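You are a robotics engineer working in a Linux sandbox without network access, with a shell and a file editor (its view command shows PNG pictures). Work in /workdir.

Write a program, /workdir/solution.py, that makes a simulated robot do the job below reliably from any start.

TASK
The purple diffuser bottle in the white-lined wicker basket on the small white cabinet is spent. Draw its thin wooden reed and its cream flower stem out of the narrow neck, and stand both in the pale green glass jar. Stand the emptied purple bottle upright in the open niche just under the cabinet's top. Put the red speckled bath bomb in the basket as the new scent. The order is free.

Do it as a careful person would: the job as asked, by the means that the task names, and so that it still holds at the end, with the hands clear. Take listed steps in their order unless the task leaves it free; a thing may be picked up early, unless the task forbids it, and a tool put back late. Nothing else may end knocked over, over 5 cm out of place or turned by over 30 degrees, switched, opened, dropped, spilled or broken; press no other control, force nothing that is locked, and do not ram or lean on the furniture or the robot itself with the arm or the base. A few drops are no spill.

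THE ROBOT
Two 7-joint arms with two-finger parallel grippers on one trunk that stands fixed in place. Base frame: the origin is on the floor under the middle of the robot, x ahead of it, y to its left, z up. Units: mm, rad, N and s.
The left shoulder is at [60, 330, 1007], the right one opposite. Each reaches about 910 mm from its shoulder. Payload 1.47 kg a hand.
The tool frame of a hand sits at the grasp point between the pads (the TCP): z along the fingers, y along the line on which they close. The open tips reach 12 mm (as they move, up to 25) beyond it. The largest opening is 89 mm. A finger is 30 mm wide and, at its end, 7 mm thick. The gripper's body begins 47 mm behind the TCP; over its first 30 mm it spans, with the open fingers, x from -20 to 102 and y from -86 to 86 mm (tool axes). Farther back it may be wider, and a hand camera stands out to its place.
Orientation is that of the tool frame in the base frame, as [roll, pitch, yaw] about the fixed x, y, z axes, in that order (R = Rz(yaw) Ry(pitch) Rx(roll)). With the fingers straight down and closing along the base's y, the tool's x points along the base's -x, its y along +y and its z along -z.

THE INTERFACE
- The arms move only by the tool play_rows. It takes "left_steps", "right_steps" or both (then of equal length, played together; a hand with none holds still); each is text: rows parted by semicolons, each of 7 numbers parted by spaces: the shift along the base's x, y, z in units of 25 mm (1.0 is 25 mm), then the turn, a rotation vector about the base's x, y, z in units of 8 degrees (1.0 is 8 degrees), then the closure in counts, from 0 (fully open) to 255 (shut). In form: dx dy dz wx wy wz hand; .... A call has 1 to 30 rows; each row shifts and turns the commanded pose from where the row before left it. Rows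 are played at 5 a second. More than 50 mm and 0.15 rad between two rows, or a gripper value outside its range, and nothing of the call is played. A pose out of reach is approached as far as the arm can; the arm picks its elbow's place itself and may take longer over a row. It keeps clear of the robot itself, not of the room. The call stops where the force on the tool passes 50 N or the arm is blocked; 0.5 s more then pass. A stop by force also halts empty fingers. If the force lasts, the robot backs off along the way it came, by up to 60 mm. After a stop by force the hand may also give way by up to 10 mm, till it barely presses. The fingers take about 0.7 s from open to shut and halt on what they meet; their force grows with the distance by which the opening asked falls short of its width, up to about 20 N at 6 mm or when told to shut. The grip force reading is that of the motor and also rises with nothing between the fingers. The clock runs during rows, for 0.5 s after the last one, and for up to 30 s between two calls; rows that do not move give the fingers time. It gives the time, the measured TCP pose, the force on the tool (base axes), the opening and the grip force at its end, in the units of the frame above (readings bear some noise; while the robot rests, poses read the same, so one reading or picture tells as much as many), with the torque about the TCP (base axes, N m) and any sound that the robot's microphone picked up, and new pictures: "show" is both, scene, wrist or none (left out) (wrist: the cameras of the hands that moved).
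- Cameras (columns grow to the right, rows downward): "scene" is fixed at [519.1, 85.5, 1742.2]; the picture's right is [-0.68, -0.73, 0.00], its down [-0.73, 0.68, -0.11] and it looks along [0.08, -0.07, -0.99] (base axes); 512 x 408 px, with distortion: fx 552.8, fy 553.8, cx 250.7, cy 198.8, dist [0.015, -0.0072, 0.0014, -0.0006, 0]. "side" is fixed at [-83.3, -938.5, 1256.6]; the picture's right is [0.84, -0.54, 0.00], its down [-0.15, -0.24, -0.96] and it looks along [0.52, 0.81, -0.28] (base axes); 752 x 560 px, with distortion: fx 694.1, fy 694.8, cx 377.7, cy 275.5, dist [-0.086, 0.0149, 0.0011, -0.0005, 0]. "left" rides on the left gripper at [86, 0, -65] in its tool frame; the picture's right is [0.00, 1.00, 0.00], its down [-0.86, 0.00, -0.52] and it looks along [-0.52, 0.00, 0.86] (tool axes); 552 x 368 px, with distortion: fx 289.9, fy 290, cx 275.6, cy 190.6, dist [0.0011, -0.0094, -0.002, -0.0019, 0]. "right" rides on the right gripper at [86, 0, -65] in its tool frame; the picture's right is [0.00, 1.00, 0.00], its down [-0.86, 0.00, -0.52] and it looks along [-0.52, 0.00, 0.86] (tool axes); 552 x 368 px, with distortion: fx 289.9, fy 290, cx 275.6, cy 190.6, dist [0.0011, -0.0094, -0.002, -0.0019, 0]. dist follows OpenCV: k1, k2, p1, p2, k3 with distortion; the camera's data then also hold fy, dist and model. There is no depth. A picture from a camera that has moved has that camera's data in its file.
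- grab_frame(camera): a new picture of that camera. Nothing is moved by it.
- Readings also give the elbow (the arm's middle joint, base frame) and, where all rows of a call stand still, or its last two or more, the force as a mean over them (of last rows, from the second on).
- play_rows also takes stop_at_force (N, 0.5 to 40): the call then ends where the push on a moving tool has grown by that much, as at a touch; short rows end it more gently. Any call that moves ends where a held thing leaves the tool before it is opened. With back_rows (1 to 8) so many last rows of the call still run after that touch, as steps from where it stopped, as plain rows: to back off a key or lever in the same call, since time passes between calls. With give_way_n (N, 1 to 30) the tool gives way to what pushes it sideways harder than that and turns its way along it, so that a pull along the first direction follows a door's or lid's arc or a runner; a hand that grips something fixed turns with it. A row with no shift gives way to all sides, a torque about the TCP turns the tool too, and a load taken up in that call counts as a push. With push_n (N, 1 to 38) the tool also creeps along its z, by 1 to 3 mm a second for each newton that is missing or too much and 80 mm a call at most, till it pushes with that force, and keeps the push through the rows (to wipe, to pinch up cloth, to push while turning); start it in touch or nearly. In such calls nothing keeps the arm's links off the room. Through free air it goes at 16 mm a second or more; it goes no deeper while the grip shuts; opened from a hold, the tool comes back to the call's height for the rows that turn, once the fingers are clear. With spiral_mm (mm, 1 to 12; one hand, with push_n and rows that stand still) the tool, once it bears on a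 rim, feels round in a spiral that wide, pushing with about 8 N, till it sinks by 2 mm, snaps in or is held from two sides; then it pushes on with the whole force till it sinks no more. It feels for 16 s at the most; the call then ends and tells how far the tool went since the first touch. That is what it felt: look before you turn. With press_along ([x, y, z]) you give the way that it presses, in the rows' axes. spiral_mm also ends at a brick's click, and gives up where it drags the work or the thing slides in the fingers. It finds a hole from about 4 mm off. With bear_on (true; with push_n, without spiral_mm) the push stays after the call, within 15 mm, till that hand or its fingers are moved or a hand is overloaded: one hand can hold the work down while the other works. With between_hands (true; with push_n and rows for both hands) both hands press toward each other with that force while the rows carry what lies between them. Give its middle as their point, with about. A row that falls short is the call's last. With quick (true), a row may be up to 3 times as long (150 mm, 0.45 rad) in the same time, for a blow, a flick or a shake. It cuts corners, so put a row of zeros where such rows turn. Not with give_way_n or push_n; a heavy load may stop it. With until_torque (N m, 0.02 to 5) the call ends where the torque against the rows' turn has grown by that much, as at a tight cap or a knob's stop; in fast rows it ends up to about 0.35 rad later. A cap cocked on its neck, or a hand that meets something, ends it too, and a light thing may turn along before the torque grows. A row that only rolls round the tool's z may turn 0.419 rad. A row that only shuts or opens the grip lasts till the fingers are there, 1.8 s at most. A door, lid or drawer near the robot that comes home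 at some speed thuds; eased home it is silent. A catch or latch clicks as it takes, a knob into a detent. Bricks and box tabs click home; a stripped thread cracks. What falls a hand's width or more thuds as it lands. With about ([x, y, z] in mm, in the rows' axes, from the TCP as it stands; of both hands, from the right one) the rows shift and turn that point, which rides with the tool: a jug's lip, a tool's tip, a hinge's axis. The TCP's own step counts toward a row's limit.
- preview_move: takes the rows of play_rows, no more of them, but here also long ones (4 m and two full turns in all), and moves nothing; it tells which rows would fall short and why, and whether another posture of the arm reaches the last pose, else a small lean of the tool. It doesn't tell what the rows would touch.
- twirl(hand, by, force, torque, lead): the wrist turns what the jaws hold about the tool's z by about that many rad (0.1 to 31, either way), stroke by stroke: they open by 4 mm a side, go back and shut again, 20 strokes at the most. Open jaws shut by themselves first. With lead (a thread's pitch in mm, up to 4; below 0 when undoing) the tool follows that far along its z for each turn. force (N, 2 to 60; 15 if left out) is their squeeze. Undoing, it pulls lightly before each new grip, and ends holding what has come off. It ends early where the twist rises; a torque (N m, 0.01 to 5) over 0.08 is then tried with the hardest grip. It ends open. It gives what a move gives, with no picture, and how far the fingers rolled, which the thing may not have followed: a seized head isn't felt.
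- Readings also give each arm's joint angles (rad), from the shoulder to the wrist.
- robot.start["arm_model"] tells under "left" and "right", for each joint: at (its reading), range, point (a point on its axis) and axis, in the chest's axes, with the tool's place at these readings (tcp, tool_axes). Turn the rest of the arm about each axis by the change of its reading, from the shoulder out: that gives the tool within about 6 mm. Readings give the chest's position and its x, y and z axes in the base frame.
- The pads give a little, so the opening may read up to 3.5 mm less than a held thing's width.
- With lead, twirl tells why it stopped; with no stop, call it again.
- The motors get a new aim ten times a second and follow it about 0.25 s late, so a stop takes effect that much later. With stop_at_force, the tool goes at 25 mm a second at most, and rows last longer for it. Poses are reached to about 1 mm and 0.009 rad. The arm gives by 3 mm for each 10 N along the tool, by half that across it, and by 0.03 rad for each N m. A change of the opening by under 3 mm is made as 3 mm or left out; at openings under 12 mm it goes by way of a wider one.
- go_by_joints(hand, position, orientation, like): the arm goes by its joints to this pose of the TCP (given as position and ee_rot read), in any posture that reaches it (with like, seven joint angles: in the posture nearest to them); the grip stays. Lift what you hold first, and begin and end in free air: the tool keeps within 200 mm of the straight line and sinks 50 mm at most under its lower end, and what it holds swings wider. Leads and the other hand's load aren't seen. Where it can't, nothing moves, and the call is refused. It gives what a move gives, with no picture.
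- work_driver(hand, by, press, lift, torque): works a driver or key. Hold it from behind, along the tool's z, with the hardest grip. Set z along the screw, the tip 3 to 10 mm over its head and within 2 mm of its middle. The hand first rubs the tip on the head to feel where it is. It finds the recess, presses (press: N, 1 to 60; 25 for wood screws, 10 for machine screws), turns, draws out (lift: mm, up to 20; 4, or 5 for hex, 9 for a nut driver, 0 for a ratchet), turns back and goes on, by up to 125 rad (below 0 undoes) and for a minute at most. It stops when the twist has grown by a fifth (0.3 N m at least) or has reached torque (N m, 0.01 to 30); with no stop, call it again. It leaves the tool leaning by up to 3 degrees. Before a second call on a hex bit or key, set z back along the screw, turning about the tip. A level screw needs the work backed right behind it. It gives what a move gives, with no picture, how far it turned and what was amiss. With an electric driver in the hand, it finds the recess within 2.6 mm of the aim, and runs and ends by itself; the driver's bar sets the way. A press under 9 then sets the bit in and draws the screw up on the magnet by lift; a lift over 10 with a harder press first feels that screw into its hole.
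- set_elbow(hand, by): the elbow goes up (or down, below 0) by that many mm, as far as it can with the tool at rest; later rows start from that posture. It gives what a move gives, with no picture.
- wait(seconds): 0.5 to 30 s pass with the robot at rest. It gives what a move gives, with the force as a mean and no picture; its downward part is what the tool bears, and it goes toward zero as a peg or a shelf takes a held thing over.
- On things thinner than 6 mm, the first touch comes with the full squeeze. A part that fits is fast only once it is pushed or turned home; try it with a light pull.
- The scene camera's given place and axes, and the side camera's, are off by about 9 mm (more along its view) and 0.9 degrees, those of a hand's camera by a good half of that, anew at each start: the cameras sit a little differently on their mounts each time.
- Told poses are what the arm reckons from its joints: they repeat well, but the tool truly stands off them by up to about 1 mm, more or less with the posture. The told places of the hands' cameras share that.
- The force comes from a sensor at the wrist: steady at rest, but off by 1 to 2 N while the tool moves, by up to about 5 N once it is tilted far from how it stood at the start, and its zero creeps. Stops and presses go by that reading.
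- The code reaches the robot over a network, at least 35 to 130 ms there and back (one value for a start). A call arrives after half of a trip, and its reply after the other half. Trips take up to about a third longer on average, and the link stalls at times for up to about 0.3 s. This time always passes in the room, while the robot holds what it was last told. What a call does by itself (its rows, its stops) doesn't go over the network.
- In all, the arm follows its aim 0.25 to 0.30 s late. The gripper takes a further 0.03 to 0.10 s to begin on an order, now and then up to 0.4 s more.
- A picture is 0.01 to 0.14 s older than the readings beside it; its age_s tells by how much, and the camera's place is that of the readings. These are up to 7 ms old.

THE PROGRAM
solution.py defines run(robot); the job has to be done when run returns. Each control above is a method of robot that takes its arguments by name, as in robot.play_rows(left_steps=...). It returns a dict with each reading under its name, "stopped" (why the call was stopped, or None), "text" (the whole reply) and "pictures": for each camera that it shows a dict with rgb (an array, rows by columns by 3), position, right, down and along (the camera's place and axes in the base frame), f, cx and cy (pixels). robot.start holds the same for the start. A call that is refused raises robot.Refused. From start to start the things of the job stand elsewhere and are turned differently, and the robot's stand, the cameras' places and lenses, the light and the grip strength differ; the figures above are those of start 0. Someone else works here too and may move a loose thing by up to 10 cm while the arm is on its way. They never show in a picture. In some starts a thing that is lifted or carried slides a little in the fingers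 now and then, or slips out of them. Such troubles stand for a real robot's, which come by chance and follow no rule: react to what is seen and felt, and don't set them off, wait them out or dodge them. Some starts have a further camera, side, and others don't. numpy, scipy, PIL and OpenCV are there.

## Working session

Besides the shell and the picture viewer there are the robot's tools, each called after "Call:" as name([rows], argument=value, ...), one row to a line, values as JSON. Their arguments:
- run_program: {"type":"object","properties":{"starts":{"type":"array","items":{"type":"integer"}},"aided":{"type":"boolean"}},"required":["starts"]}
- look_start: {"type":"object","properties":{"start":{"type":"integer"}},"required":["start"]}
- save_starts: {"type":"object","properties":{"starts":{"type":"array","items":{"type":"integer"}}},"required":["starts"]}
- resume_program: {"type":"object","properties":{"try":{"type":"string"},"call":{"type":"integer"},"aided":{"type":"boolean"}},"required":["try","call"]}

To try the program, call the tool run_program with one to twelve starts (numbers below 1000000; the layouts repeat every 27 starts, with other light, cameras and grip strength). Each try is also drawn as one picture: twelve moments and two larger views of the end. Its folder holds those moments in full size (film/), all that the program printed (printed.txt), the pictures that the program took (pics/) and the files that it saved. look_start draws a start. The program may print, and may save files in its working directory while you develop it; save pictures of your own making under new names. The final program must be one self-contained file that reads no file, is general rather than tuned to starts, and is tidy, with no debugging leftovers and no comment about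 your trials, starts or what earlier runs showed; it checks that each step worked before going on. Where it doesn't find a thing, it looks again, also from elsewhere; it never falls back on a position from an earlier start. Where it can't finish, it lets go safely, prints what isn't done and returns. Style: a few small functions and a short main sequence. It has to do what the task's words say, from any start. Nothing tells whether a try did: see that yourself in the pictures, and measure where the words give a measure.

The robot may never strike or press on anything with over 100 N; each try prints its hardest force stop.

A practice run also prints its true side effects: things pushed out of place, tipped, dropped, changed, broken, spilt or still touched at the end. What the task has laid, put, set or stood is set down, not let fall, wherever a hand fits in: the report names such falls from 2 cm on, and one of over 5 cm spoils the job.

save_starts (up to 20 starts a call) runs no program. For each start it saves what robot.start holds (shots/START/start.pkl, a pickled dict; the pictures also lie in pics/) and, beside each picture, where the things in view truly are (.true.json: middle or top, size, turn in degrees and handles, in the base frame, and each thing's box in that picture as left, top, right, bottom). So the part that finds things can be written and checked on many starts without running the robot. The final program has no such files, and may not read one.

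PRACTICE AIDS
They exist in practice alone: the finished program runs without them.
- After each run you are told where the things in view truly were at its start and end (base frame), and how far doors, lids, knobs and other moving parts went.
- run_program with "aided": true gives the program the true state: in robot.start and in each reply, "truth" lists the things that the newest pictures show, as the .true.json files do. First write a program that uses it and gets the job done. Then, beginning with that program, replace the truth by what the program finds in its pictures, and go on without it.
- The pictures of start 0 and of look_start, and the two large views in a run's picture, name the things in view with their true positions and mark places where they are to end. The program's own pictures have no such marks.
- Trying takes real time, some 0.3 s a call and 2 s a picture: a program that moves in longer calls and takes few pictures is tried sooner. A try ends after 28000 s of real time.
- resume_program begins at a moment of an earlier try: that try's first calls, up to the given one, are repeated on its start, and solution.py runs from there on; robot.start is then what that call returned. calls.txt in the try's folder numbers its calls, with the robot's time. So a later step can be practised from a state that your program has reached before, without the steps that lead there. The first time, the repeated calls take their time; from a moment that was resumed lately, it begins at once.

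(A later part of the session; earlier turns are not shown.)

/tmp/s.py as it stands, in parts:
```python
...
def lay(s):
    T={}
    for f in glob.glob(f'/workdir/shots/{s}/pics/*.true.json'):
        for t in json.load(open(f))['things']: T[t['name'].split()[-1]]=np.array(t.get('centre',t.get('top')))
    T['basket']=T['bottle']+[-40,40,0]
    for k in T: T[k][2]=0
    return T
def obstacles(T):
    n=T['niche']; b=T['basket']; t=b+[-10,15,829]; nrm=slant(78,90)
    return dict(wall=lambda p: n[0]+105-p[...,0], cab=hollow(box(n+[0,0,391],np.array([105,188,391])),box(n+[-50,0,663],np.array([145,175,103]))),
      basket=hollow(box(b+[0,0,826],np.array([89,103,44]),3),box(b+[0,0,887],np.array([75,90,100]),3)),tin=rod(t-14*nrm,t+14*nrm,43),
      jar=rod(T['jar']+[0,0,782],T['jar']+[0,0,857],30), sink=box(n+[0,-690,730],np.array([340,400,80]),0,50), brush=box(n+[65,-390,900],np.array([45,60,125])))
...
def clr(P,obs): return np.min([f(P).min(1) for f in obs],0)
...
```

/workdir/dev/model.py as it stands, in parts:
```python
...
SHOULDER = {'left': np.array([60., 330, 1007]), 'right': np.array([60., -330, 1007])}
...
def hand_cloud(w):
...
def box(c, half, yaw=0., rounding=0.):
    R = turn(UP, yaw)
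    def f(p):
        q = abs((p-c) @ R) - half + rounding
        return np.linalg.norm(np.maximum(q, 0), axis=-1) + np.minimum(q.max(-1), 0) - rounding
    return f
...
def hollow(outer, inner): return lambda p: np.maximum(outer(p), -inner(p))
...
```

```bash
cd /workdir; cat > /tmp/s2.py <<'E'
import sys; sys.path.insert(0,'/tmp')
from s import *
rng=np.random.default_rng(0)
def aims(X):
    return Rot.from_euler('ZYX',np.c_[X[:,0],X[:,1],X[:,2]],degrees=True).as_matrix()@np.array([[0,0,1.],[0,-1,0],[1,0,0]])
def reach(hand,q,R):
    z=R[:,:,2]; w=q-247*z-SHOULDER[hand]; s=(w*z).sum(1); r=np.sqrt(np.maximum((w*w).sum(1)-s*s,0)); return np.hypot(s,r-76)
def cem(f,lo,hi,n=400,it=6):
    lo,hi=np.array(lo,float),np.array(hi,float); X=rng.uniform(lo,hi,(n*2,len(lo))); S=f(X)
    for i in range(it):
        k=np.argsort(-S)[:20]; X,S=X[k],S[k]
        N=np.clip(np.repeat(X,8,0)+rng.normal(size=(160,len(lo)))*(hi-lo)*0.1*0.65**i,lo,hi)
        X=np.vstack([X,N]); S=np.r_[S,f(N)]
    return X[S.argmax()],S.max()
def score(hand,q,R,cl,obs):
    rc=reach(hand,q,R); out=-20-(rc-640); ok=rc<640
    if ok.any():
        P=np.einsum('nij,kj->nki',R[ok],cl)+q[ok,None]
        out[ok]=clr(P,obs)
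    return out
def cloud(w): c=hand_cloud(w); return c[c[:,2]>-170]
for s in [1,2,7,9,11,12,13,16,20,23,26]:
    T=lay(s); O=obstacles(T); b=T['basket']
    O['basket']=hollow(box(b+[0,0,826],np.array([86,101,44]),3,0),box(b+[0,0,887],np.array([77,92,100]),3))
    obs=[O[k] for k in ('wall','cab','basket','tin','jar')]
    res=[]
    for hand in ('right','left'):
        def f(X):
            R=aims(X); q=T['bomb']+[0,0,811]-R[:,:,2]*X[:,3:4]
            return score(hand,q,R,cloud(70),obs)
        x,v=cem(f,[-60,25,-130,4],[70,90,130,12]); res.append(f'pick {hand[0]} {v:.0f} {x.round()}')
    for hand in ('right','left'):
        def f(X):
            R=aims(X); c=b+np.c_[X[:,4],X[:,5],0*X[:,0]+820]; q=c-R[:,:,2]*10
            return np.minimum(score(hand,q,R,cloud(66),obs[:4]),np.minimum(O['basket'](c+[0,0,40]),O['tin'](c))-30+2)
        x,v=cem(f,[-60,35,-130,0,-45,-60],[70,90,130,1,45,-20]); res.append(f'place {hand[0]} {v:.0f} {x[[0,1,2,4,5]].round()}')
    print(s,' | '.join(res))
E
time python3 /tmp/s2.py
```

```text
1 pick r 14 [41. 55. -3. 12.] | pick l 14 [-43.  53.   0.  12.] | place r 5 [ 23.  63. 130.  30. -40.] | place l 10 [ 23.  90. 127.   2. -42.]
2 pick r 13 [-11.  72.  14.  11.] | pick l -5 [-50.  44. -41.  11.] | place r -1 [ 14.  51. -50.  28. -46.] | place l 6 [  2.  67. -68.  29. -43.]
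7 pick r 7 [  38.   70. -108.   12.] | pick l -2 [-51.  59. 125.  11.] | place r 10 [-10.  84.  98.  14. -48.] | place l 10 [ 22.  89. 127.   3. -41.]
9 pick r 12 [  17.   78. -123.   11.] | pick l -0 [-59.  47. -14.  10.] | place r 6 [ 21.  65. 110.  31. -41.] | place l 10 [-31.  82.  36.  14. -44.]
11 pick r 11 [  43.   74. -123.   12.] | pick l -1 [-38.  57. 101.  12.] | place r 10 [ 25.  90. -68.   2. -41.] | place l 10 [ -54.   82. -130.   12.  -54.]
12 pick r 8 [ 21.  56. -17.  12.] | pick l 3 [-14.  57.  23.   7.] | place r 5 [  8.  63. 120.  30. -46.] | place l 10 [-59.  85.   9.   5. -46.]
13 pick r 14 [  22.   79. -118.   12.] | pick l 6 [-36.  59.  -5.  12.] | place r 3 [ 36.  59. -49.  30. -40.] | place l 10 [-49.  88.  38.   4. -43.]
16 pick r 17 [49. 70.  0. 12.] | pick l 5 [-6. 36. 17. 12.] | place r -2 [ 16.  47. 106. -25. -53.] | place l 7 [-38.  71.  29.  25. -48.]
20 pick r 10 [  41.   74. -119.   12.] | pick l -1 [-17.  60. -18.  11.] | place r 5 [ 17.  62. -50.  30. -42.] | place l 10 [-46.  83.  61.  12. -51.]
23 pick r 7 [ 29.  61. -10.  12.] | pick l -1 [-45.  30. -20.  12.] | place r -1 [  64.   40. -130.  -16.  -43.] | place l 7 [-20.  74. -95.  25. -46.]
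26 pick r 12 [ 39.  64. -14.  12.] | pick l 6 [-7. 62. 34. 12.] | place r -1 [  3.  49. -89. -25. -46.] | place l 8 [ -6.  72. 105.  26. -50.]
real	0m13.758s
user	0m13.627s
sys	0m0.328s
```

```bash
cd /workdir; cat > dev/a_geom.py <<'E'
"""Moves the reed and the flower to the jar, the bottle to the niche and the bath bomb to the basket."""
import cv2
import numpy as np
from scipy.optimize import minimize
from scipy.spatial.transform import Rotation as Rot

UP = np.array([0., 0., 1.])
SHOULDER = {'left': np.array([60., 330., 1007.]), 'right': np.array([60., -330., 1007.])}
FULL_OPEN, REACH = 88.8, 641.

# Sizes of the furniture and of the things, in mm.
TOP_Z, NICHE_Z, CEILING_Z, BASKET_FLOOR_Z, RIM_Z = 782., 560., 766., 787., 870.
JAR_FLOOR_Z, JAR_RIM_Z = 786., 857.
BOMB_R, HEAD_R = 29., 34.
STEM_LENGTH = {'reed': 231., 'flower': 158.}


class Trouble(Exception):
    """A step did not work."""


# ---------------------------------------------------------------- geometry

def unit(v):
    return v / np.linalg.norm(v, axis=-1, keepdims=True)


def turn(axis, degrees):
    return Rot.from_rotvec(np.radians(degrees)[..., None] * axis).as_matrix()


def aim(yaw, pitch, roll=0.):
    """Tool axes for fingers that head along yaw and dip by pitch; at roll 0 the camera is on top."""
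    angles = np.stack(np.broadcast_arrays(yaw, pitch, roll), -1)
    return Rot.from_euler('ZYX', angles, degrees=True).as_matrix() @ [[0, 0, 1], [0, -1, 0], [1, 0, 0]]


def slant(azimuth, lean):
    """Unit vector that leans from the vertical toward an azimuth."""
    a, b = np.broadcast_arrays(np.radians(azimuth), np.radians(lean))
    return np.stack([np.cos(a) * np.sin(b), np.sin(a) * np.sin(b), np.cos(b)], -1)


def heading(hand, point):
    d = point - SHOULDER[hand]
    return np.degrees(np.arctan2(d[1], d[0]))


def level(point, z):
    return np.array([point[0], point[1], z])


def search(score, low, high, first=600, rounds=6):
    """Maximises a batch score over a box by random search that narrows round the best points."""
    rng = np.random.default_rng(0)
    low, high = np.array(low, float), np.array(high, float)
    x = rng.uniform(low, high, (first, len(low)))
    s = score(x)
    for i in range(rounds):
        best = np.argsort(-s)[:16]
        near = np.repeat(x[best], 8, 0) + rng.normal(size=(128, len(low))) * (high - low) * .1 * .6 ** i
        near = np.clip(near, low, high)
        x, s = np.vstack([x[best], near]), np.r_[s[best], score(near)]
    return x[s.argmax()], s.max()


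# ---------------------------------------------------------------- clearance

def outside(q):
    return np.linalg.norm(np.maximum(q, 0), axis=-1) + np.minimum(q.max(-1), 0)


def box(frame, low, high, rounding=0.):
    """Signed distance to a box given in a frame (x, y, yaw)."""
    axes, low, high = turn(UP, frame[2]), np.array(low), np.array(high)
    middle = level(frame, 0) + axes @ (low + high) / 2
    return lambda p: outside(abs((p - middle) @ axes) - (high - low) / 2 + rounding) - rounding


def rod(a, b, radius):
    def distance(p):
        d = p - (a + b) / 2
        s = d @ unit(b - a)
        across = np.sqrt(np.maximum((d * d).sum(-1) - s * s, 0))
        return outside(np.stack([abs(s) - np.linalg.norm(b - a) / 2, across - radius], -1))
    return distance


def ball(middle, radius):
    return lambda p: np.linalg.norm(p - middle, axis=-1) - radius


def hollow(outer, inner):
    return lambda p: np.maximum(outer(p), -inner(p))


def stem_shapes(name, foot, along):
    end = foot + STEM_LENGTH[name] * along
    return [rod(foot, end, 2.)] + ([ball(end, HEAD_R)] if name == 'flower' else [])


def obstacles(world, *skip):
    """Signed distance functions of everything known, apart from the things named."""
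    cabinet, basket = world['cabinet'], world['basket']
    shapes = {
        'wall': [box(cabinet, [105, -2000, 0], [500, 2000, 2500])],
        'cabinet': [hollow(box(cabinet, [-105, -188, 0], [105, 188, TOP_Z]),
                           box(cabinet, [-200, -175, NICHE_Z], [98, 175, CEILING_Z])),
                    box(cabinet, [-120, -185, 0], [-100, 185, NICHE_Z])],
        'basin': [box(cabinet, [-340, -900, 620], [200, -290, 810], 60), box(cabinet, [-60, -800, 800], [105, -340, 1030])],
        'basket': [hollow(box(basket, [-86, -101, TOP_Z], [86, 101, RIM_Z]), box(basket, [-77, -92, BASKET_FLOOR_Z], [77, 92, 1000]))],
        'tin': [rod(world['tin'][0] - 14 * world['tin'][1], world['tin'][0] + 14 * world['tin'][1], 43.)],
        'jar': [rod(world['jar'], level(world['jar'], JAR_RIM_Z), 30.)],
        'bomb': [ball(world['bomb'], BOMB_R + 1)],
        'bottle': [rod(world['bottle'], world['bottle'] + 108 * UP, 22.)],
        **{name: stem_shapes(name, *world[name]) for name in STEM_LENGTH}}
    return [f for name, parts in shapes.items() if name not in skip for f in parts]


def skin(low, high, step):
    """Points on the faces of a box."""
    grid = np.meshgrid(*[np.linspace(a, b, int(np.ceil((b - a) / step)) + 1) for a, b in zip(low, high)])
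    points = np.stack(grid, -1).reshape(-1, 3)
    return points[((points == low) | (points == high)).any(1)]


def hand_cloud(width):
    """Points on the gripper's outside, in tool axes, at an opening."""
    tip, knuckle_y, knuckle_z = (np.interp(width, [0, 36, 60, 89], v)
                                 for v in ([25, 25, 22, 13], [52, 69, 77, 87], [-42, -50, -57, -72]))
    y = width / 2
    links = [np.linspace([14 * s, y + 16, tip - 42], [7 * s, knuckle_y, knuckle_z], 6) for s in (-1, 1)]
    finger = np.vstack([skin([-15, y + 1, tip - 13], [15, y + 7, tip], 10), skin([-15, y + 1, tip - 44], [15, y + 14, tip - 13], 16), *links])
    body = skin([-26, -50, -165], [26, 50, -47], 15)
    body[:, 0] *= np.interp(body[:, 2], [-150, -47], [1.45, 1])
    camera = np.vstack([skin([72, -15, -100], [108, 15, -65], 18), np.linspace([78, 0, -93], [36, 0, -126], 5)])
    return np.vstack([finger, finger * [1, -1, 1], body, camera,
                      skin([-62, -22, -127], [-35, 22, -85], 16), skin([-36, -36, -300], [36, 36, -190], 36)])


def globe(middle, radius):
    """Points on a ball."""
    return middle + radius * unit(skin([-1, -1, -1], [1, 1, 1], .7))


def clearance(cloud, p, axes, shapes):
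    """Least distance to the shapes from a cloud that rides with the tool, for each of many tool poses."""
    points = cloud @ np.swapaxes(axes, -1, -2) + p[..., None, :]
    return np.min([f(points).min(-1) for f in shapes], 0)


def stretch(hand, p, axes):
    """How far the wrist has to be from the shoulder for each tool pose."""
    w = p - 247 * axes[..., 2] - SHOULDER[hand]
    s = (w * axes[..., 2]).sum(-1)
    return np.hypot(s, np.sqrt(np.maximum((w * w).sum(-1) - s * s, 0)) - 76)
E
cat > dev/b_rig.py <<'E'


# ---------------------------------------------------------------- the robot

def between(a, b, step, angle):
    """Poses from a to b, at most step mm and angle rad apart; a itself is left out."""
    twist = Rot.from_matrix(b[1] @ a[1].T).as_rotvec()
    n = max(1, int(np.ceil(max(np.linalg.norm(b[0] - a[0]) / step, np.linalg.norm(twist) / angle))))
    return [(a[0] + t * (b[0] - a[0]), Rot.from_rotvec(t * twist).as_matrix() @ a[1]) for t in np.arange(1, n + 1) / n]


class Hand:
    """One arm with its gripper and camera. A pose is a pair of the TCP and the tool's axes."""

    def __init__(self, robot, name):
        self.robot, self.name, self.reading = robot, name, robot.start
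        self.asked, self.load = FULL_OPEN, np.zeros((0, 3))

    @property
    def pose(self):
        return (np.array(self.reading[self.name + '_position']),
                Rot.from_euler('xyz', self.reading[self.name + '_ee_rot']).as_matrix())

    @property
    def width(self):
        return self.reading[self.name + '_grip_width']

    def cloud(self):
        return np.vstack([hand_cloud(self.width), self.load])

    def path(self, poses, step, angle):
        poses = [self.pose, *poses]
        return [poses[0]] + [q for a, b in zip(poses, poses[1:]) for q in between(a, b, step, angle)]

    def rows(self, path):
        closure = round(255 * (1 - self.asked / FULL_OPEN))
        steps = [[*(b[0] - a[0]) / 25, *Rot.from_matrix(b[1] @ a[1].T).as_rotvec(degrees=True) / 8] for a, b in zip(path, path[1:])]
        return [' '.join(f'{v:.4f}' for v in s) + f' {closure}' for s in steps]

    def play(self, rows, **options):
        for i in range(0, len(rows), 30):
            self.reading = self.robot.play_rows(**{self.name + '_steps': ';'.join(rows[i:i + 30])}, **options)
            DEBUG_move(self)
            if self.reading['stopped']:
                break
        return self.reading['stopped']

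    def preview(self, poses):
        rows = self.rows(self.path(poses, 100, .3))
        return self.robot.preview_move(**{self.name + '_steps': ';'.join(rows)})

    def move(self, *poses, step=40., angle=.13, **options):
        """Goes through the poses in straight lines and returns why it stopped, if it did."""
        stopped = self.play(self.rows(self.path(poses, step, angle)), **options)
        DEBUG_arrive(self, poses[-1])
        return stopped

    def grip(self, width):
        self.asked = width
        self.play(self.rows([self.pose] * 2))
        return self.width

    def travel(self, goal, shapes, **options):
        """Goes to a pose by the shortest of some detours that keeps the hand and its load clear."""
        start, cloud = self.pose, self.cloud()
        wanted = min(25, *(clearance(cloud, *end, shapes) - 2 for end in (start, goal)))
        routes = [[goal]]
        for z in (950, 1000, 1050, 1100, 1150, 1200):
            routes.append([(level(p, max(p[2], z)), axes) for p, axes in (start, goal)] + [goal])
        for back in (0, 40, 80, 120):
            x = min(start[0][0], goal[0][0]) - back
            routes.append([(np.r_[x, p[1:]], axes) for p, axes in (start, goal)] + [goal])

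        def cost(route):
            p, axes = map(np.array, zip(*self.path(route, 12, .06)))
            lack = max(wanted - clearance(cloud, p, axes, shapes).min(), 0) + max(stretch(self.name, p, axes).max() - REACH, 0)
            return len(p) + 20 * lack
        route = min(routes, key=cost)
        print('   travel', self.name, routes.index(route) if False else [r is route for r in routes].index(True), 'wanted', round(float(wanted)), 'cost', round(cost(route)), len(self.path(route, 12, .06)))
        return self.move(*route, **options)
E
cat > dev/z_debug.py <<'E'


import pickle
LOG = []
MOVES = []
def DEBUG_move(h):
    r = h.reading
    MOVES.append(dict(hand=h.name, t=r['clock'], q=r[h.name+'_joint angles'], p=r[h.name+'_position'], w=h.width))
    if r['stopped']: print('   STOPPED', r['stopped'], '|', r['text'][:400].replace('\n', ' / ') if 'force' not in r['stopped'] else '')
    for line in r['text'].split('\n'):
        if not line.startswith(('left_', 'right_', 'clock', 'chest', 'left joints', 'right joints', 'truth')): print('   TEXT', line[:300])
def DEBUG_arrive(h, goal):
    p, R = h.pose; r = h.reading
    e = np.linalg.norm(p-goal[0]); a = Rot.from_matrix(R @ goal[1].T).magnitude()
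    print(f"   t{r['clock']:.0f} {h.name[0]} at {p.round(0)} err {e:.1f} {np.degrees(a):.1f}{' MISS' if e > 3 or a > .03 else ''} q {np.round(r[h.name+'_joint angles'], 1)} el {np.round(r[h.name+'_elbow'])} F {r[h.name+'_wrist_force']} w {h.width} g {r[h.name+'_grip_force']}")
def DEBUG_pic(tag, cam, rep, hands=None):
    LOG.append(dict(tag=tag, cam=cam, pic=rep['pictures'][cam], truth=rep.get('truth'), t=rep.get('clock'),
                    read={k: v for k, v in rep.items() if k.startswith(('left_', 'right_'))}))
def DEBUG_save(robot):
    pickle.dump(LOG, open('log.pkl', 'wb')); pickle.dump(dict(moves=MOVES, start=robot.start), open('moves.pkl', 'wb'))
np.set_printoptions(precision=1, suppress=True, linewidth=200)
E
cat > dev/d_aided.py <<'E'


def snap(robot, cam, tag):
    rep = robot.grab_frame(camera=cam); DEBUG_pic(tag, cam, rep); return rep

def refresh(robot, world, tag, cam='scene'):
    rep = snap(robot, cam, tag) if tag else robot.start
    for t in rep['truth']:
        n = t['name'].split()[-1]; c = np.array(t.get('centre', t.get('top')))
        key = n + ('' if 'centre' in t else '_top')
        now = (tuple(c), t['yaw'], t.get('tilt'))
        old = world.setdefault('T', {}).get(key)
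        if old and (np.linalg.norm(np.subtract(old[0], now[0])) > 1.5 or abs(old[1]-now[1]) > 3) and 'centre' in t: print('   TRUTH', tag, key, c, t['yaw'], t.get('tilt'), t.get('foot_top_z'), 'was', np.array(old[0]))
        world['T'][key] = now
        if n == 'niche': world['cabinet'] = np.r_[c[:2], 0]
        if n == 'basket': world['basket'] = np.r_[c[:2], 3]
        if n == 'jar': world['jar'] = level(c, TOP_Z)
        if n == 'bomb': world['bomb'] = c + UP
        if n == 'bottle': world['bottle'] = c - 54 * UP
        if n == 'tin': world['tin'] = (c, slant(t['yaw'] + 90, 90))
        if n == 'reed' and t['tilt'] < 8 and t['foot_top_z'][0] < 795: world['reed'] = (level(c, 793) + [0, -1, 0], UP)
        if n == 'flower' and t['tilt'] < 8 and t['foot_top_z'][0] < 795: world['flower'] = (level(c, 793) + [0, -1, 0], UP); world['fyaw'] = t['yaw']
    world.setdefault('basket', np.r_[world['bottle'][:2] + [-40, 40], 3])
    world.setdefault('tin', (level(world['basket'], 829) + [-10, 15, 0], slant(78, 90)))

def viewpoint(target, yaw, pitch, distance, z):
    axes = aim(yaw, pitch)
    return level(target - distance * slant(yaw, 90), z) - axes @ [86, 0, -65], axes

def exit_way(axes, swing):
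    return (axes @ (slant(0, swing) * [1, 1, -1])[..., None])[..., 0]

def plan_bomb(hand, world, placing, skip):
    shapes = obstacles(world, 'bomb', *skip)
    cloud = hand_cloud(66 if placing else 72)
    def poses(x):
        axes = aim(x[..., 0], x[..., 1], x[..., 2])
        if placing:
            middle = level(world['basket'], BASKET_FLOOR_Z + BOMB_R) + x[..., 5:8] @ turn(UP, world['basket'][2]).T
        else:
            middle = world['bomb'] + 0 * axes[..., 0]
        return middle - x[..., 3:4] * axes[..., 2], axes, exit_way(axes, x[..., 4]), middle
    def score(x):
        p, axes, out, middle = poses(x)
        s = np.minimum(REACH - np.maximum(stretch(hand.name, p, axes), stretch(hand.name, p + 90 * out, axes)), 0) - 30
        ok = s >= -30
        room = [clearance(cloud, p[ok] + d * out[ok], axes[ok], shapes) - d / 10 * 0 for d in (0, 20, 45, 80)]
        room += [np.min([f(middle[ok] + d * out[ok]) for f in shapes], 0) - BOMB_R + 4 for d in (20, 45, 70, 100)]
        if placing: room.append(np.min([f(middle[ok] + 15 * UP) for f in shapes], 0) - BOMB_R + 2)
        s[ok] = np.minimum(np.min(room, 0), 14) - .4 * (x[ok, 3] - 4) * (not placing) - (.3 * x[ok, 7] if placing else 0) - .005 * abs(x[ok, 2])
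        return s
    h = heading(hand.name, level(world['basket'], 0) if placing else world['bomb'])
    low, high = [h - 40, 30, -120, 4, -25], [h + 40, 88, 120, 12, 25]
    if placing:
        low[3] = high[3] = world.get('depth', 8)
        low, high = low + [-45, -60, 0], high + [45, 60, 12]
    x, s = search(score, low, high)
    print('   plan bomb', placing, x.round(), round(s, 1))
    return (*poses(x), x)

def move_stem(robot, L, R, world, name, lean_to):
    R.travel(viewpoint(world['jar'], 60, 15, 270, 1085), obstacles(world)); snap(robot, 'right', name + ' bg')
    foot, along = world[name]
    yaw = heading('left', foot) if name == 'reed' else world['fyaw']
    axes = aim(yaw, 35)
    hold = 218 if name == 'reed' else 160
    reach_in = 12 if name == 'reed' else 5
    p = foot + hold * along - reach_in * axes[:, 2]
    L.asked = 44
    L.travel((p - 110 * axes[:, 2] * [1, 1, 0], axes), obstacles(world)); refresh(robot, world, name + ' pre', 'left')
    foot, along = world[name]
    p = foot + hold * along - reach_in * axes[:, 2]
    L.move((p - 50 * axes[:, 2], axes)); snap(robot, 'left', name + ' near')
    L.move((p, axes), step=15); L.grip(0); print('   held', L.width, L.reading['left_grip_force']); refresh(robot, world, name + ' shut', 'left')
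    centre = np.clip(level(world['bottle'] - foot, 0), -3, 3) * [0, 1, 0]
    L.move((p + centre + 15 * UP, axes), (p + centre + 135 * UP, axes), step=15); refresh(robot, world, name + ' lifted'); snap(robot, 'right', name + ' lifted')
    f_tool = axes.T @ (foot - p); u_tool = axes.T @ UP
    L.load = np.linspace(f_tool, 0, 20)
    def carry(foot, axes): return foot - axes @ f_tool, axes
    axes = aim(heading('left', world['jar']) + 10, 35)
    L.move(carry(level(world['jar'], 930), axes), step=25); refresh(robot, world, name + ' hover', 'right'); snap(robot, 'left', name + ' hover')
    jar = world['jar']
    L.move(carry(level(jar, 875), axes), step=25); snap(robot, 'right', name + ' over')
    leaned = turn(slant(lean_to + 90, 90), 28) @ axes
    end = carry(level(jar, JAR_FLOOR_Z + 2) - 18 * slant(lean_to, 90), leaned)
    L.move(carry(level(jar, 797), axes), end, step=12, angle=.07); refresh(robot, world, name + ' leaned', 'right')
    L.grip(44 if name == 'reed' else 80); L.load = np.zeros((0, 3))
    refresh(robot, world, name + ' released', 'right')
    L.move((end[0] - 70 * leaned[:, 2], leaned), step=15); refresh(robot, world, name + ' clear', 'right'); snap(robot, 'left', name + ' clear')
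    world[name] = (level(jar, 787) - 22 * slant(lean_to, 90), slant(lean_to, 33))

def move_bottle(robot, L, R, world):
    R.travel((np.array([420., -170, 1100]), aim(45, 20)), obstacles(world))
    axes = aim(heading('left', world['bottle']), 35)
    def lip(): return world['bottle'] + 101 * UP - 8 * axes[:, 2]
    L.asked = 56
    L.travel((lip() - 100 * axes[:, 2], axes), obstacles(world)); refresh(robot, world, 'bottle pre', 'left')
    p = lip()
    print('   room', clearance(hand_cloud(56), p, axes, obstacles(world, 'bottle')))
    L.move((p, axes), step=15); L.grip(0); print('   held', L.width); refresh(robot, world, 'bottle shut', 'left')
    base = axes.T @ (world['bottle'] - p)
    L.move((p + 110 * UP, axes), step=15); refresh(robot, world, 'bottle lifted')
    L.load = np.vstack([globe(base * k, 24) for k in (.4, .8)])
    S = np.array([500., 0, 1020]); axes = aim(-45, 35)
    L.travel((S - axes @ base, axes), obstacles(world, 'bottle'), step=25); refresh(robot, world, 'bottle station', 'right'); snap(robot, 'left', 'bottle station')
    ra = aim(45, 22); q = world['bottle'] + 33 * UP - 3 * ra[:, 2]
    R.move((q - 70 * ra[:, 2], ra)); refresh(robot, world, 'bottle take', 'right')
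    R.asked = 70
    print(R.preview([(q, ra)]))
    R.move((q, ra), step=15); R.grip(0); print('   held', R.width); snap(robot, 'scene', 'both'); snap(robot, 'right', 'both')
    base = ra.T @ (world['bottle'] - q)
    L.grip(48); L.load = np.zeros((0, 3)); p, axes = L.pose
    L.move((p - 80 * axes[:, 2] + 20 * UP, axes), step=20); refresh(robot, world, 'bottle passed', 'left'); snap(robot, 'right', 'passed')
    L.move((np.array([400., 220, 1100]), aim(-20, 30)))
    R.load = np.vstack([globe(base + ra.T @ UP * k, 22) for k in (22, 60, 88)])
    spot = level(world['cabinet'], NICHE_Z) + [-45, -30, 0]
    ra = aim(20, 22)
    end = spot - ra @ base
    out = (end + [-130, -10, 25], ra)
    print('   room', clearance(hand_cloud(60), end, ra, obstacles(world, 'bottle')), stretch('right', end, ra))
    R.travel(out, obstacles(world, 'bottle'), step=30); snap(robot, 'right', 'niche front'); snap(robot, 'side', 'niche front')
    R.move((end + 12 * UP, ra), step=20)
    print(R.move((end - 8 * UP, ra), step=3, stop_at_force=4)); refresh(robot, world, 'bottle down', 'right')
    R.grip(64); R.load = np.zeros((0, 3)); p = R.pose[0]
    R.move((p - 50 * ra[:, 2], ra), out, step=20); refresh(robot, world, 'bottle stands', 'right')

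def move_bomb(robot, L, R, world):
    R.travel(viewpoint(world['bomb'], 30, 35, 170, 1130), obstacles(world)); refresh(robot, world, 'bomb view', 'right')
    p, axes, out, middle, x = plan_bomb(R, world, False, [])
    R.asked = 72
    R.travel((p + 90 * out, axes), obstacles(world)); refresh(robot, world, 'bomb pre', 'right')
    if np.linalg.norm(world['bomb'] - middle) > 3:
        p, axes, out, middle, x = plan_bomb(R, world, False, [])
        R.travel((p + 90 * out, axes), obstacles(world))
    R.move((p, axes), step=12); R.grip(0); print('   held', R.width); refresh(robot, world, 'bomb shut', 'right')
    world['depth'] = x[3]
    R.move((p + 100 * out, axes), step=15); refresh(robot, world, 'bomb lifted', 'right')
    R.load = globe([0, 0, x[3]], BOMB_R)
    p, axes, out, middle, x = plan_bomb(R, world, True, [])
    R.travel((p + 100 * out, axes), obstacles(world, 'bomb'), step=25); refresh(robot, world, 'bomb over'); snap(robot, 'right', 'bomb over')
    R.move((p + 20 * out, axes), step=15); R.move((p, axes), step=5, stop_at_force=5); refresh(robot, world, 'bomb down'); snap(robot, 'left', 'bomb down')
    R.grip(66); R.load = np.zeros((0, 3))
    R.move((p + 100 * out, axes), step=12); refresh(robot, world, 'bomb in'); snap(robot, 'right', 'bomb in')

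def run(robot):
    L, R = Hand(robot, 'left'), Hand(robot, 'right')
    world = {}
    try:
        refresh(robot, world, None)
        for h, y, s in ((R, -220, 1), (L, 220, -1)):
            h.move((np.array([370., y, 1170]), h.pose[1]))
        for h, s in ((L, -1), (R, 1)):
            h.play([f'0 0 0 0 0 {-s * 22.5 / 8} 0'] * 8)
        L.move(viewpoint(level(world['bottle'], 0) + [0, -40, 0], -20, 25, 280, 1200)); refresh(robot, world, 'survey', 'left')
        R.move(viewpoint(level(world['bottle'], 0) + [0, -60, 0], 35, 25, 300, 1200)); refresh(robot, world, 'survey', 'right')
        print(L.preview([(L.pose[0] + [600, 0, 0], L.pose[1])]))
        move_stem(robot, L, R, world, 'reed', 160)
        move_stem(robot, L, R, world, 'flower', 235)
        move_bottle(robot, L, R, world)
        move_bomb(robot, L, R, world)
    finally:
        DEBUG_save(robot)
E
cat dev/a_geom.py dev/b_rig.py dev/z_debug.py dev/d_aided.py > solution.py; python3 -c "import solution"
```

```text
(no output)
```

Call:
run_program(starts=[0], aided=true)

```text
start 0: the program crashed; ended at 16 s after 13 calls; force stops 0; side effects: none; picture: runs/005_start0/film.png
truly, at the start (base frame, mm): diffuser reed middle [729.0, 76.0, 908.0], turned 25.0 degrees; cutting jar top [654.0, -29.0, 786.0], turned -105.0 degrees; diffuser flower middle [721.0, 73.0, 889.0], turned -20.0 degrees; reed diffuser bottle middle [725.0, 84.0, 841.0], turned -20.0 degrees; side cabinet niche top [690.0, 45.0, 560.0], turned -90.0 degrees; bath bomb middle [742.0, -117.0, 810.0], turned 85.0 degrees; wicker basket top [685.0, 124.0, 787.0], turned 0.0 degrees
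truly, at the end (base frame, mm): diffuser reed middle [729.0, 76.0, 908.0], turned 25.0 degrees; cutting jar top [654.0, -29.0, 786.0], turned -105.0 degrees; diffuser flower middle [721.0, 73.0, 889.0], turned -20.0 degrees; reed diffuser bottle middle [725.0, 84.0, 841.0], turned -20.0 degrees; bath bomb middle [742.0, -117.0, 810.0], turned 85.0 degrees; wicker basket top [685.0, 124.0, 787.0], turned 0.0 degrees; patterned tin middle [675.0, 139.0, 829.0], turned -12.0 degrees; wicker basket middle [685.0, 124.0, 826.0], turned 3.0 degrees; cutting jar middle [654.0, -29.0, 820.0], turned -105.0 degrees; toothbrush middle [765.0, -331.0, 900.0], turned -59.0 degrees; tongue cleaner middle [777.0, -320.0, 913.0], turned 1.0 degrees; toothbrush middle [757.0, -369.0, 899.0], turned -23.0 degrees; toothbrush holder middle [752.0, -345.0, 849.0], turned 0.0 degrees; toothbrush middle [775.0, -369.0, 898.0], turned 29.0 degrees; basin tap lever middle [700.0, -498.0, 921.0], turned to -0.0 degrees (shut 0.0, open 25.0); empty toothpaste tube middle [772.0, -425.0, 875.0], turned -90.0 degrees
truly, parts that move: basin tap lever turns from 0 (shut) to 25 (open) degrees: -0 at the start, -0 to -0 on the way, -0 at the end
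 'foot_top_z': [787.0, 871.0]}, {'name': 'cutting jar', 'centre': [654.0, -29.0, 820.0], 'size': [60.0, 60.0, 75.0], 'yaw': -105.0, 'tilt': 0, 'foot_top_z': [782.0, 857.0]}, {'name': 'wicker basket', 'centre': [685.0, 124.0, 826.0], 'size': [170.0, 200.0, 88.0], 'yaw': 3.0, 'tilt': 0, 'foot_top_z': [782.0, 870.0]}, {'name': 'toothbrush', 'centre': [765.0, -331.0, 900.0], 'size': [12.0, 18.0, 186.0], 'yaw': -59.0, 'tilt': 16, 'foot_top_z': [808.0, 992.0]}, {'name': 'tongue cleaner', 'centre': [777.0, -320.0, 913.0], 'size': [6.0, 6.0, 215.0], 'yaw': 1.0, 'tilt': 14, 'foot_top_z': [808.0, 1019.0]}, {'name': 'toothbrush', 'centre': [757.0, -369.0, 899.0], 'size': [12.0, 18.0, 186.0], 'yaw': -23.0, 'tilt': 16, 'foot_top_z': [808.0, 990.0]}, {'name': 'toothbrush', 'centre': [775.0, -369.0, 898.0], 'size': [12.0, 18.0, 186.0], 'yaw': 29.0, 'tilt': 17, 'foot_top_z': [806.0, 989.0]}, {'name': 'toothbrush holder', 'centre': [752.0, -345.0, 849.0], 'size': [62.0, 62.0, 97.0], 'yaw': 0.0, 'tilt': 0, 'foot_top_z': [800.0, 897.0]}], 'pictures': {}}
   travel right 0 wanted 25 cost 14 14
   t14 r at [ 539. -228.  985.] err 0.5 0.3 q [ 1.5 -1.4 -1.6  2.6 -0.4  0.2 -1.1] el [  82. -620. 1069.] F [-4.5, 0.3, -0.5] w 88.8 g 0.1
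   travel left 0 wanted 25 cost 16 16
   t16 l at [ 636.  112. 1018.] err 1.3 0.3 q [ 0.   0.1  0.4  2.3  0.5 -0.2 -0.5] el [ 138.  305. 1293.] F [-0.4, 0.7, -0.4] w 43.6 g 0.2
   TRUTH reed pre toothbrush [ 765. -331.  900.] -59.0 16 [808.0, 992.0] was [ 775. -369.  898.]
   TRUTH reed pre toothbrush [ 757. -369.  899.] -23.0 16 [808.0, 990.0] was [ 765. -331.  900.]
   TRUTH reed pre toothbrush [ 775. -369.  898.] 29.0 17 [806.0, 989.0] was [ 757. -369.  899.]
Traceback (most recent call last):
  File "solution.py", line 414, in run
    move_stem(robot, L, R, world, 'reed', 160)
    ~~~~~~~~~^^^^^^^^^^^^^^^^^^^^^^^^^^^^^^^^^
  File "solution.py", line 327, in move_stem
    L.travel((p - 110 * axes[:, 2] * [1, 1, 0], axes), obstacles(world)); refresh(robot, world, name + ' pre', 'left')
                                                                          ~~~~~~~^^^^^^^^^^^^^^^^^^^^^^^^^^^^^^^^^^^^^
  File "solution.py", line 268, in refresh
    now = (tuple(c), t['yaw'], t.get('tilt'))
                     ~^^^^^^^
KeyError: 'yaw'
```

```bash
cd /workdir; grep -v '^   ' runs/005_start0/printed.txt | head -1 | python3 -c "
import sys; s=sys.stdin.read(); import re
print(s[:900]); print(re.findall(r\"'(\w+)':\", s)[:30])"
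python3 - <<'E'
import re
p='/workdir/dev/d_aided.py'; s=open(p).read()
s=s.replace("        key = n + (","        if n not in ('niche','basket','jar','bomb','bottle','tin','reed','flower'): continue\n        key = n + (")
s=s.replace("        print(L.preview([(L.pose[0] + [600, 0, 0], L.pose[1])]))\n","")
s=s.replace("print(R.preview([(q, ra)]))","print(R.preview([(q, ra)])['text'][:300])")
open(p,'w').write(s)
E
cat dev/a_geom.py dev/b_rig.py dev/z_debug.py dev/d_aided.py > solution.py
```

```text
{'stopped': None, 'text': 'left hand would fall short: row 5, 6 (row 5: the arm is stretched; short by 53.0 mm and 0.0 rad; no clear posture reaches the last pose from here)', 'left hand would fall short': 'row 5, 6 (row 5: the arm is stretched; short by 53.0 mm and 0.0 rad; no clear posture reaches the last pose from here)', 'truth': [{'name': 'diffuser reed', 'centre': [729.0, 76.0, 908.0], 'size': [3.0, 3.0, 231.0], 'yaw': 25.0, 'tilt': 2, 'foot_top_z': [793.0, 1024.0]}, {'name': 'cutting jar', 'top': [654.0, -29.0, 786.0], 'size': [40.0, 40.0], 'yaw': -105.0}, {'name': 'diffuser flower', 'centre': [721.0, 73.0, 889.0], 'size': [68.0, 9.0, 192.0], 'yaw': -20.0, 'tilt': 2, 'foot_top_z': [793.0, 985.0]}, {'name': 'reed diffuser bottle', 'centre': [725.0, 84.0, 841.0], 'size': [44.0, 44.0, 108.0], 'yaw': -20.0, 'tilt': 0, 'foot_top_z': [787.0, 895.0]}, {'name': 'bath bomb', 'centre': [74
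['stopped', 'text', 'truth', 'name', 'centre', 'size', 'yaw', 'tilt', 'foot_top_z', 'name', 'top', 'size', 'yaw', 'name', 'centre', 'size', 'yaw', 'tilt', 'foot_top_z', 'name', 'centre', 'size', 'yaw', 'tilt', 'foot_top_z', 'name', 'centre', 'size', 'yaw', 'tilt']
```

Call:
run_program(starts=[0], aided=true)

```text
start 0: the program ran to its end; ended at 113 s after 109 calls; force stops 0; side effects: bath bomb g4 was dropped, not set down; bath bomb was let fall 16 cm into its place; picture: runs/006_start0/film.png
truly, at the start (base frame, mm): diffuser reed middle [729.0, 76.0, 908.0], turned 25.0 degrees; cutting jar top [654.0, -29.0, 786.0], turned -105.0 degrees; diffuser flower middle [721.0, 73.0, 889.0], turned -20.0 degrees; reed diffuser bottle middle [725.0, 84.0, 841.0], turned -20.0 degrees; side cabinet niche top [690.0, 45.0, 560.0], turned -90.0 degrees; bath bomb middle [742.0, -117.0, 810.0], turned 85.0 degrees; wicker basket top [685.0, 124.0, 787.0], turned 0.0 degrees
truly, at the end (base frame, mm): diffuser reed middle [617.0, -17.0, 883.0], turned 44.0 degrees; cutting jar top [654.0, -28.0, 786.0], turned -103.0 degrees; diffuser flower middle [659.0, -59.0, 865.0], turned -1.0 degrees; reed diffuser bottle middle [644.0, 17.0, 614.0], turned -70.0 degrees; bath bomb middle [736.0, 158.0, 818.0], turned -130.0 degrees; wicker basket top [686.0, 124.0, 787.0], turned 0.0 degrees; cutting jar middle [654.0, -28.0, 820.0], turned -103.0 degrees; wicker basket middle [686.0, 124.0, 826.0], turned 3.0 degrees; patterned tin middle [673.0, 156.0, 829.0], turned 47.0 degrees; tongue cleaner middle [777.0, -320.0, 913.0], turned 1.0 degrees; toothbrush middle [765.0, -331.0, 900.0], turned -59.0 degrees; toothbrush holder middle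 [752.0, -345.0, 849.0], turned 0.0 degrees; toothbrush middle [757.0, -369.0, 899.0], turned -23.0 degrees; toothbrush middle [775.0, -369.0, 898.0], turned 29.0 degrees
truly, parts that move: basin tap lever turns from 0 (shut) to 25 (open) degrees: -0 at the start, -0 to -0 on the way, -0 at the end; tap head turns from -40 (shut) to 40 (open) degrees: -0 at the start, -0 to -0 on the way, -0 at the end; side cabinet door turns from 0 (shut) to 105 (open) degrees: 0 at the start, 0 to 0 on the way, 0 at the end; far basin cupboard door turns from 0 (shut) to 100 (open) degrees: 0 at the start, 0 to 0 on the way, 0 at the end
n bomb False [38. 30.  0.  6. 14.] 8.8
   travel right 0 wanted 12 cost 16 16
   t95 r at [ 688. -160.  876.] err 0.7 0.2 q [ 2.4 -0.9 -2.2  2.2 -0.2 -0.4 -0.7] el [ 271. -461. 1171.] F [-3.3, 0.0, -0.2] w 72.0 g 0.1
   t98 r at [ 738. -120.  814.] err 0.7 0.3 q [ 2.7 -1.1 -2.3  1.9 -0.2 -0.4 -0.8] el [ 324. -421. 1111.] F [-3.3, -0.1, -0.3] w 72.0 g 0.1
   held 59.2
   TRUTH bomb shut bomb [ 741. -115.  811.] 86.0 0 [782.0, 839.0] was [ 742. -117.  810.]
   t101 r at [ 682. -165.  883.] err 0.6 0.1 q [ 2.4 -0.9 -2.1  2.2 -0.2 -0.4 -0.7] el [ 263. -466. 1177.] F [-3.3, 0.2, -1.7] w 59.2 g 19.7
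   TRUTH bomb lifted bomb [ 686. -160.  880.] 86.0 0 [852.0, 909.0] was [ 741. -115.  811.]
   plan bomb True [  8.  76. -95.   6. -12.  22. -43.   5.] 4.8
   travel right 2 wanted 17 cost 178 43
   TEXT right hand out of reach, approached as far as the arm can: row 16 (row 16: joint 1 at its end (1 is at the shoulder); short by 13.0 mm and 0.087 rad)
   t108 r at [ 689.   28. 1000.] err 83.9 11.4 MISS q [ 3.1 -1.1 -1.8  1.  -1.2  1.4 -0.7] el [ 325. -297. 1138.] F [-1.2, -0.2, -1.5] w 59.2 g 19.9
   TRUTH bomb over bomb [691.  28. 994.] 148.0 55 [945.0, 1043.0] was [ 686. -160.  880.]
   TEXT right hand out of reach, approached as far as the arm can: row 1 (row 1: joint 1 at its end (1 is at the shoulder); short by 3.0 mm and 0.0 rad)
   t109 r at [690.  30. 989.] err 152.0 10.7 MISS q [ 3.1 -1.2 -1.6  1.  -1.4  1.5 -0.7] el [ 334. -299. 1119.] F [-0.8, -0.2, -1.5] w 59.2 g 19.9
   TEXT right hand out of reach, approached as far as the arm can: row 2 (row 2: joint 1 at its end (1 is at the shoulder); short by 5.0 mm and 0.0 rad)
   TEXT right hand out of reach, approached as far as the arm can: row 2 (row 2: joint 1 at its end (1 is at the shoulder); short by 5.0 mm and 0.0 rad)
   t111 r at [691.  32. 978.] err 161.1 10.7 MISS q [ 3.1 -1.2 -1.6  1.  -1.4  1.4 -0.7] el [ 336. -300. 1115.] F [-1.1, -0.4, -1.5] w 59.2 g 18.9
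   TRUTH bomb down bomb [693.  32. 973.] 149.0 55 [923.0, 1022.0] was [691.  28. 994.]
   TEXT right hand out of reach, approached as far as the arm can: row 1 (row 1: joint 1 at its end (1 is at the shoulder); short by 9.0 mm and 0.035 rad)
   t113 r at [691.  32. 977.] err 61.9 10.7 MISS q [ 3.1 -1.2 -1.6  1.  -1.4  1.5 -0.7] el [ 337. -300. 1111.] F [-0.7, -0.2, -0.3] w 66.0 g 0.1
   TRUTH bomb in bomb [736. 158. 818.] -130.0 58 [771.0, 865.0] was [693.  32. 973.]
   TRUTH bomb in tin [673. 156. 829.] 47.0 0 [787.0, 871.0] was [675. 139. 829.]
```

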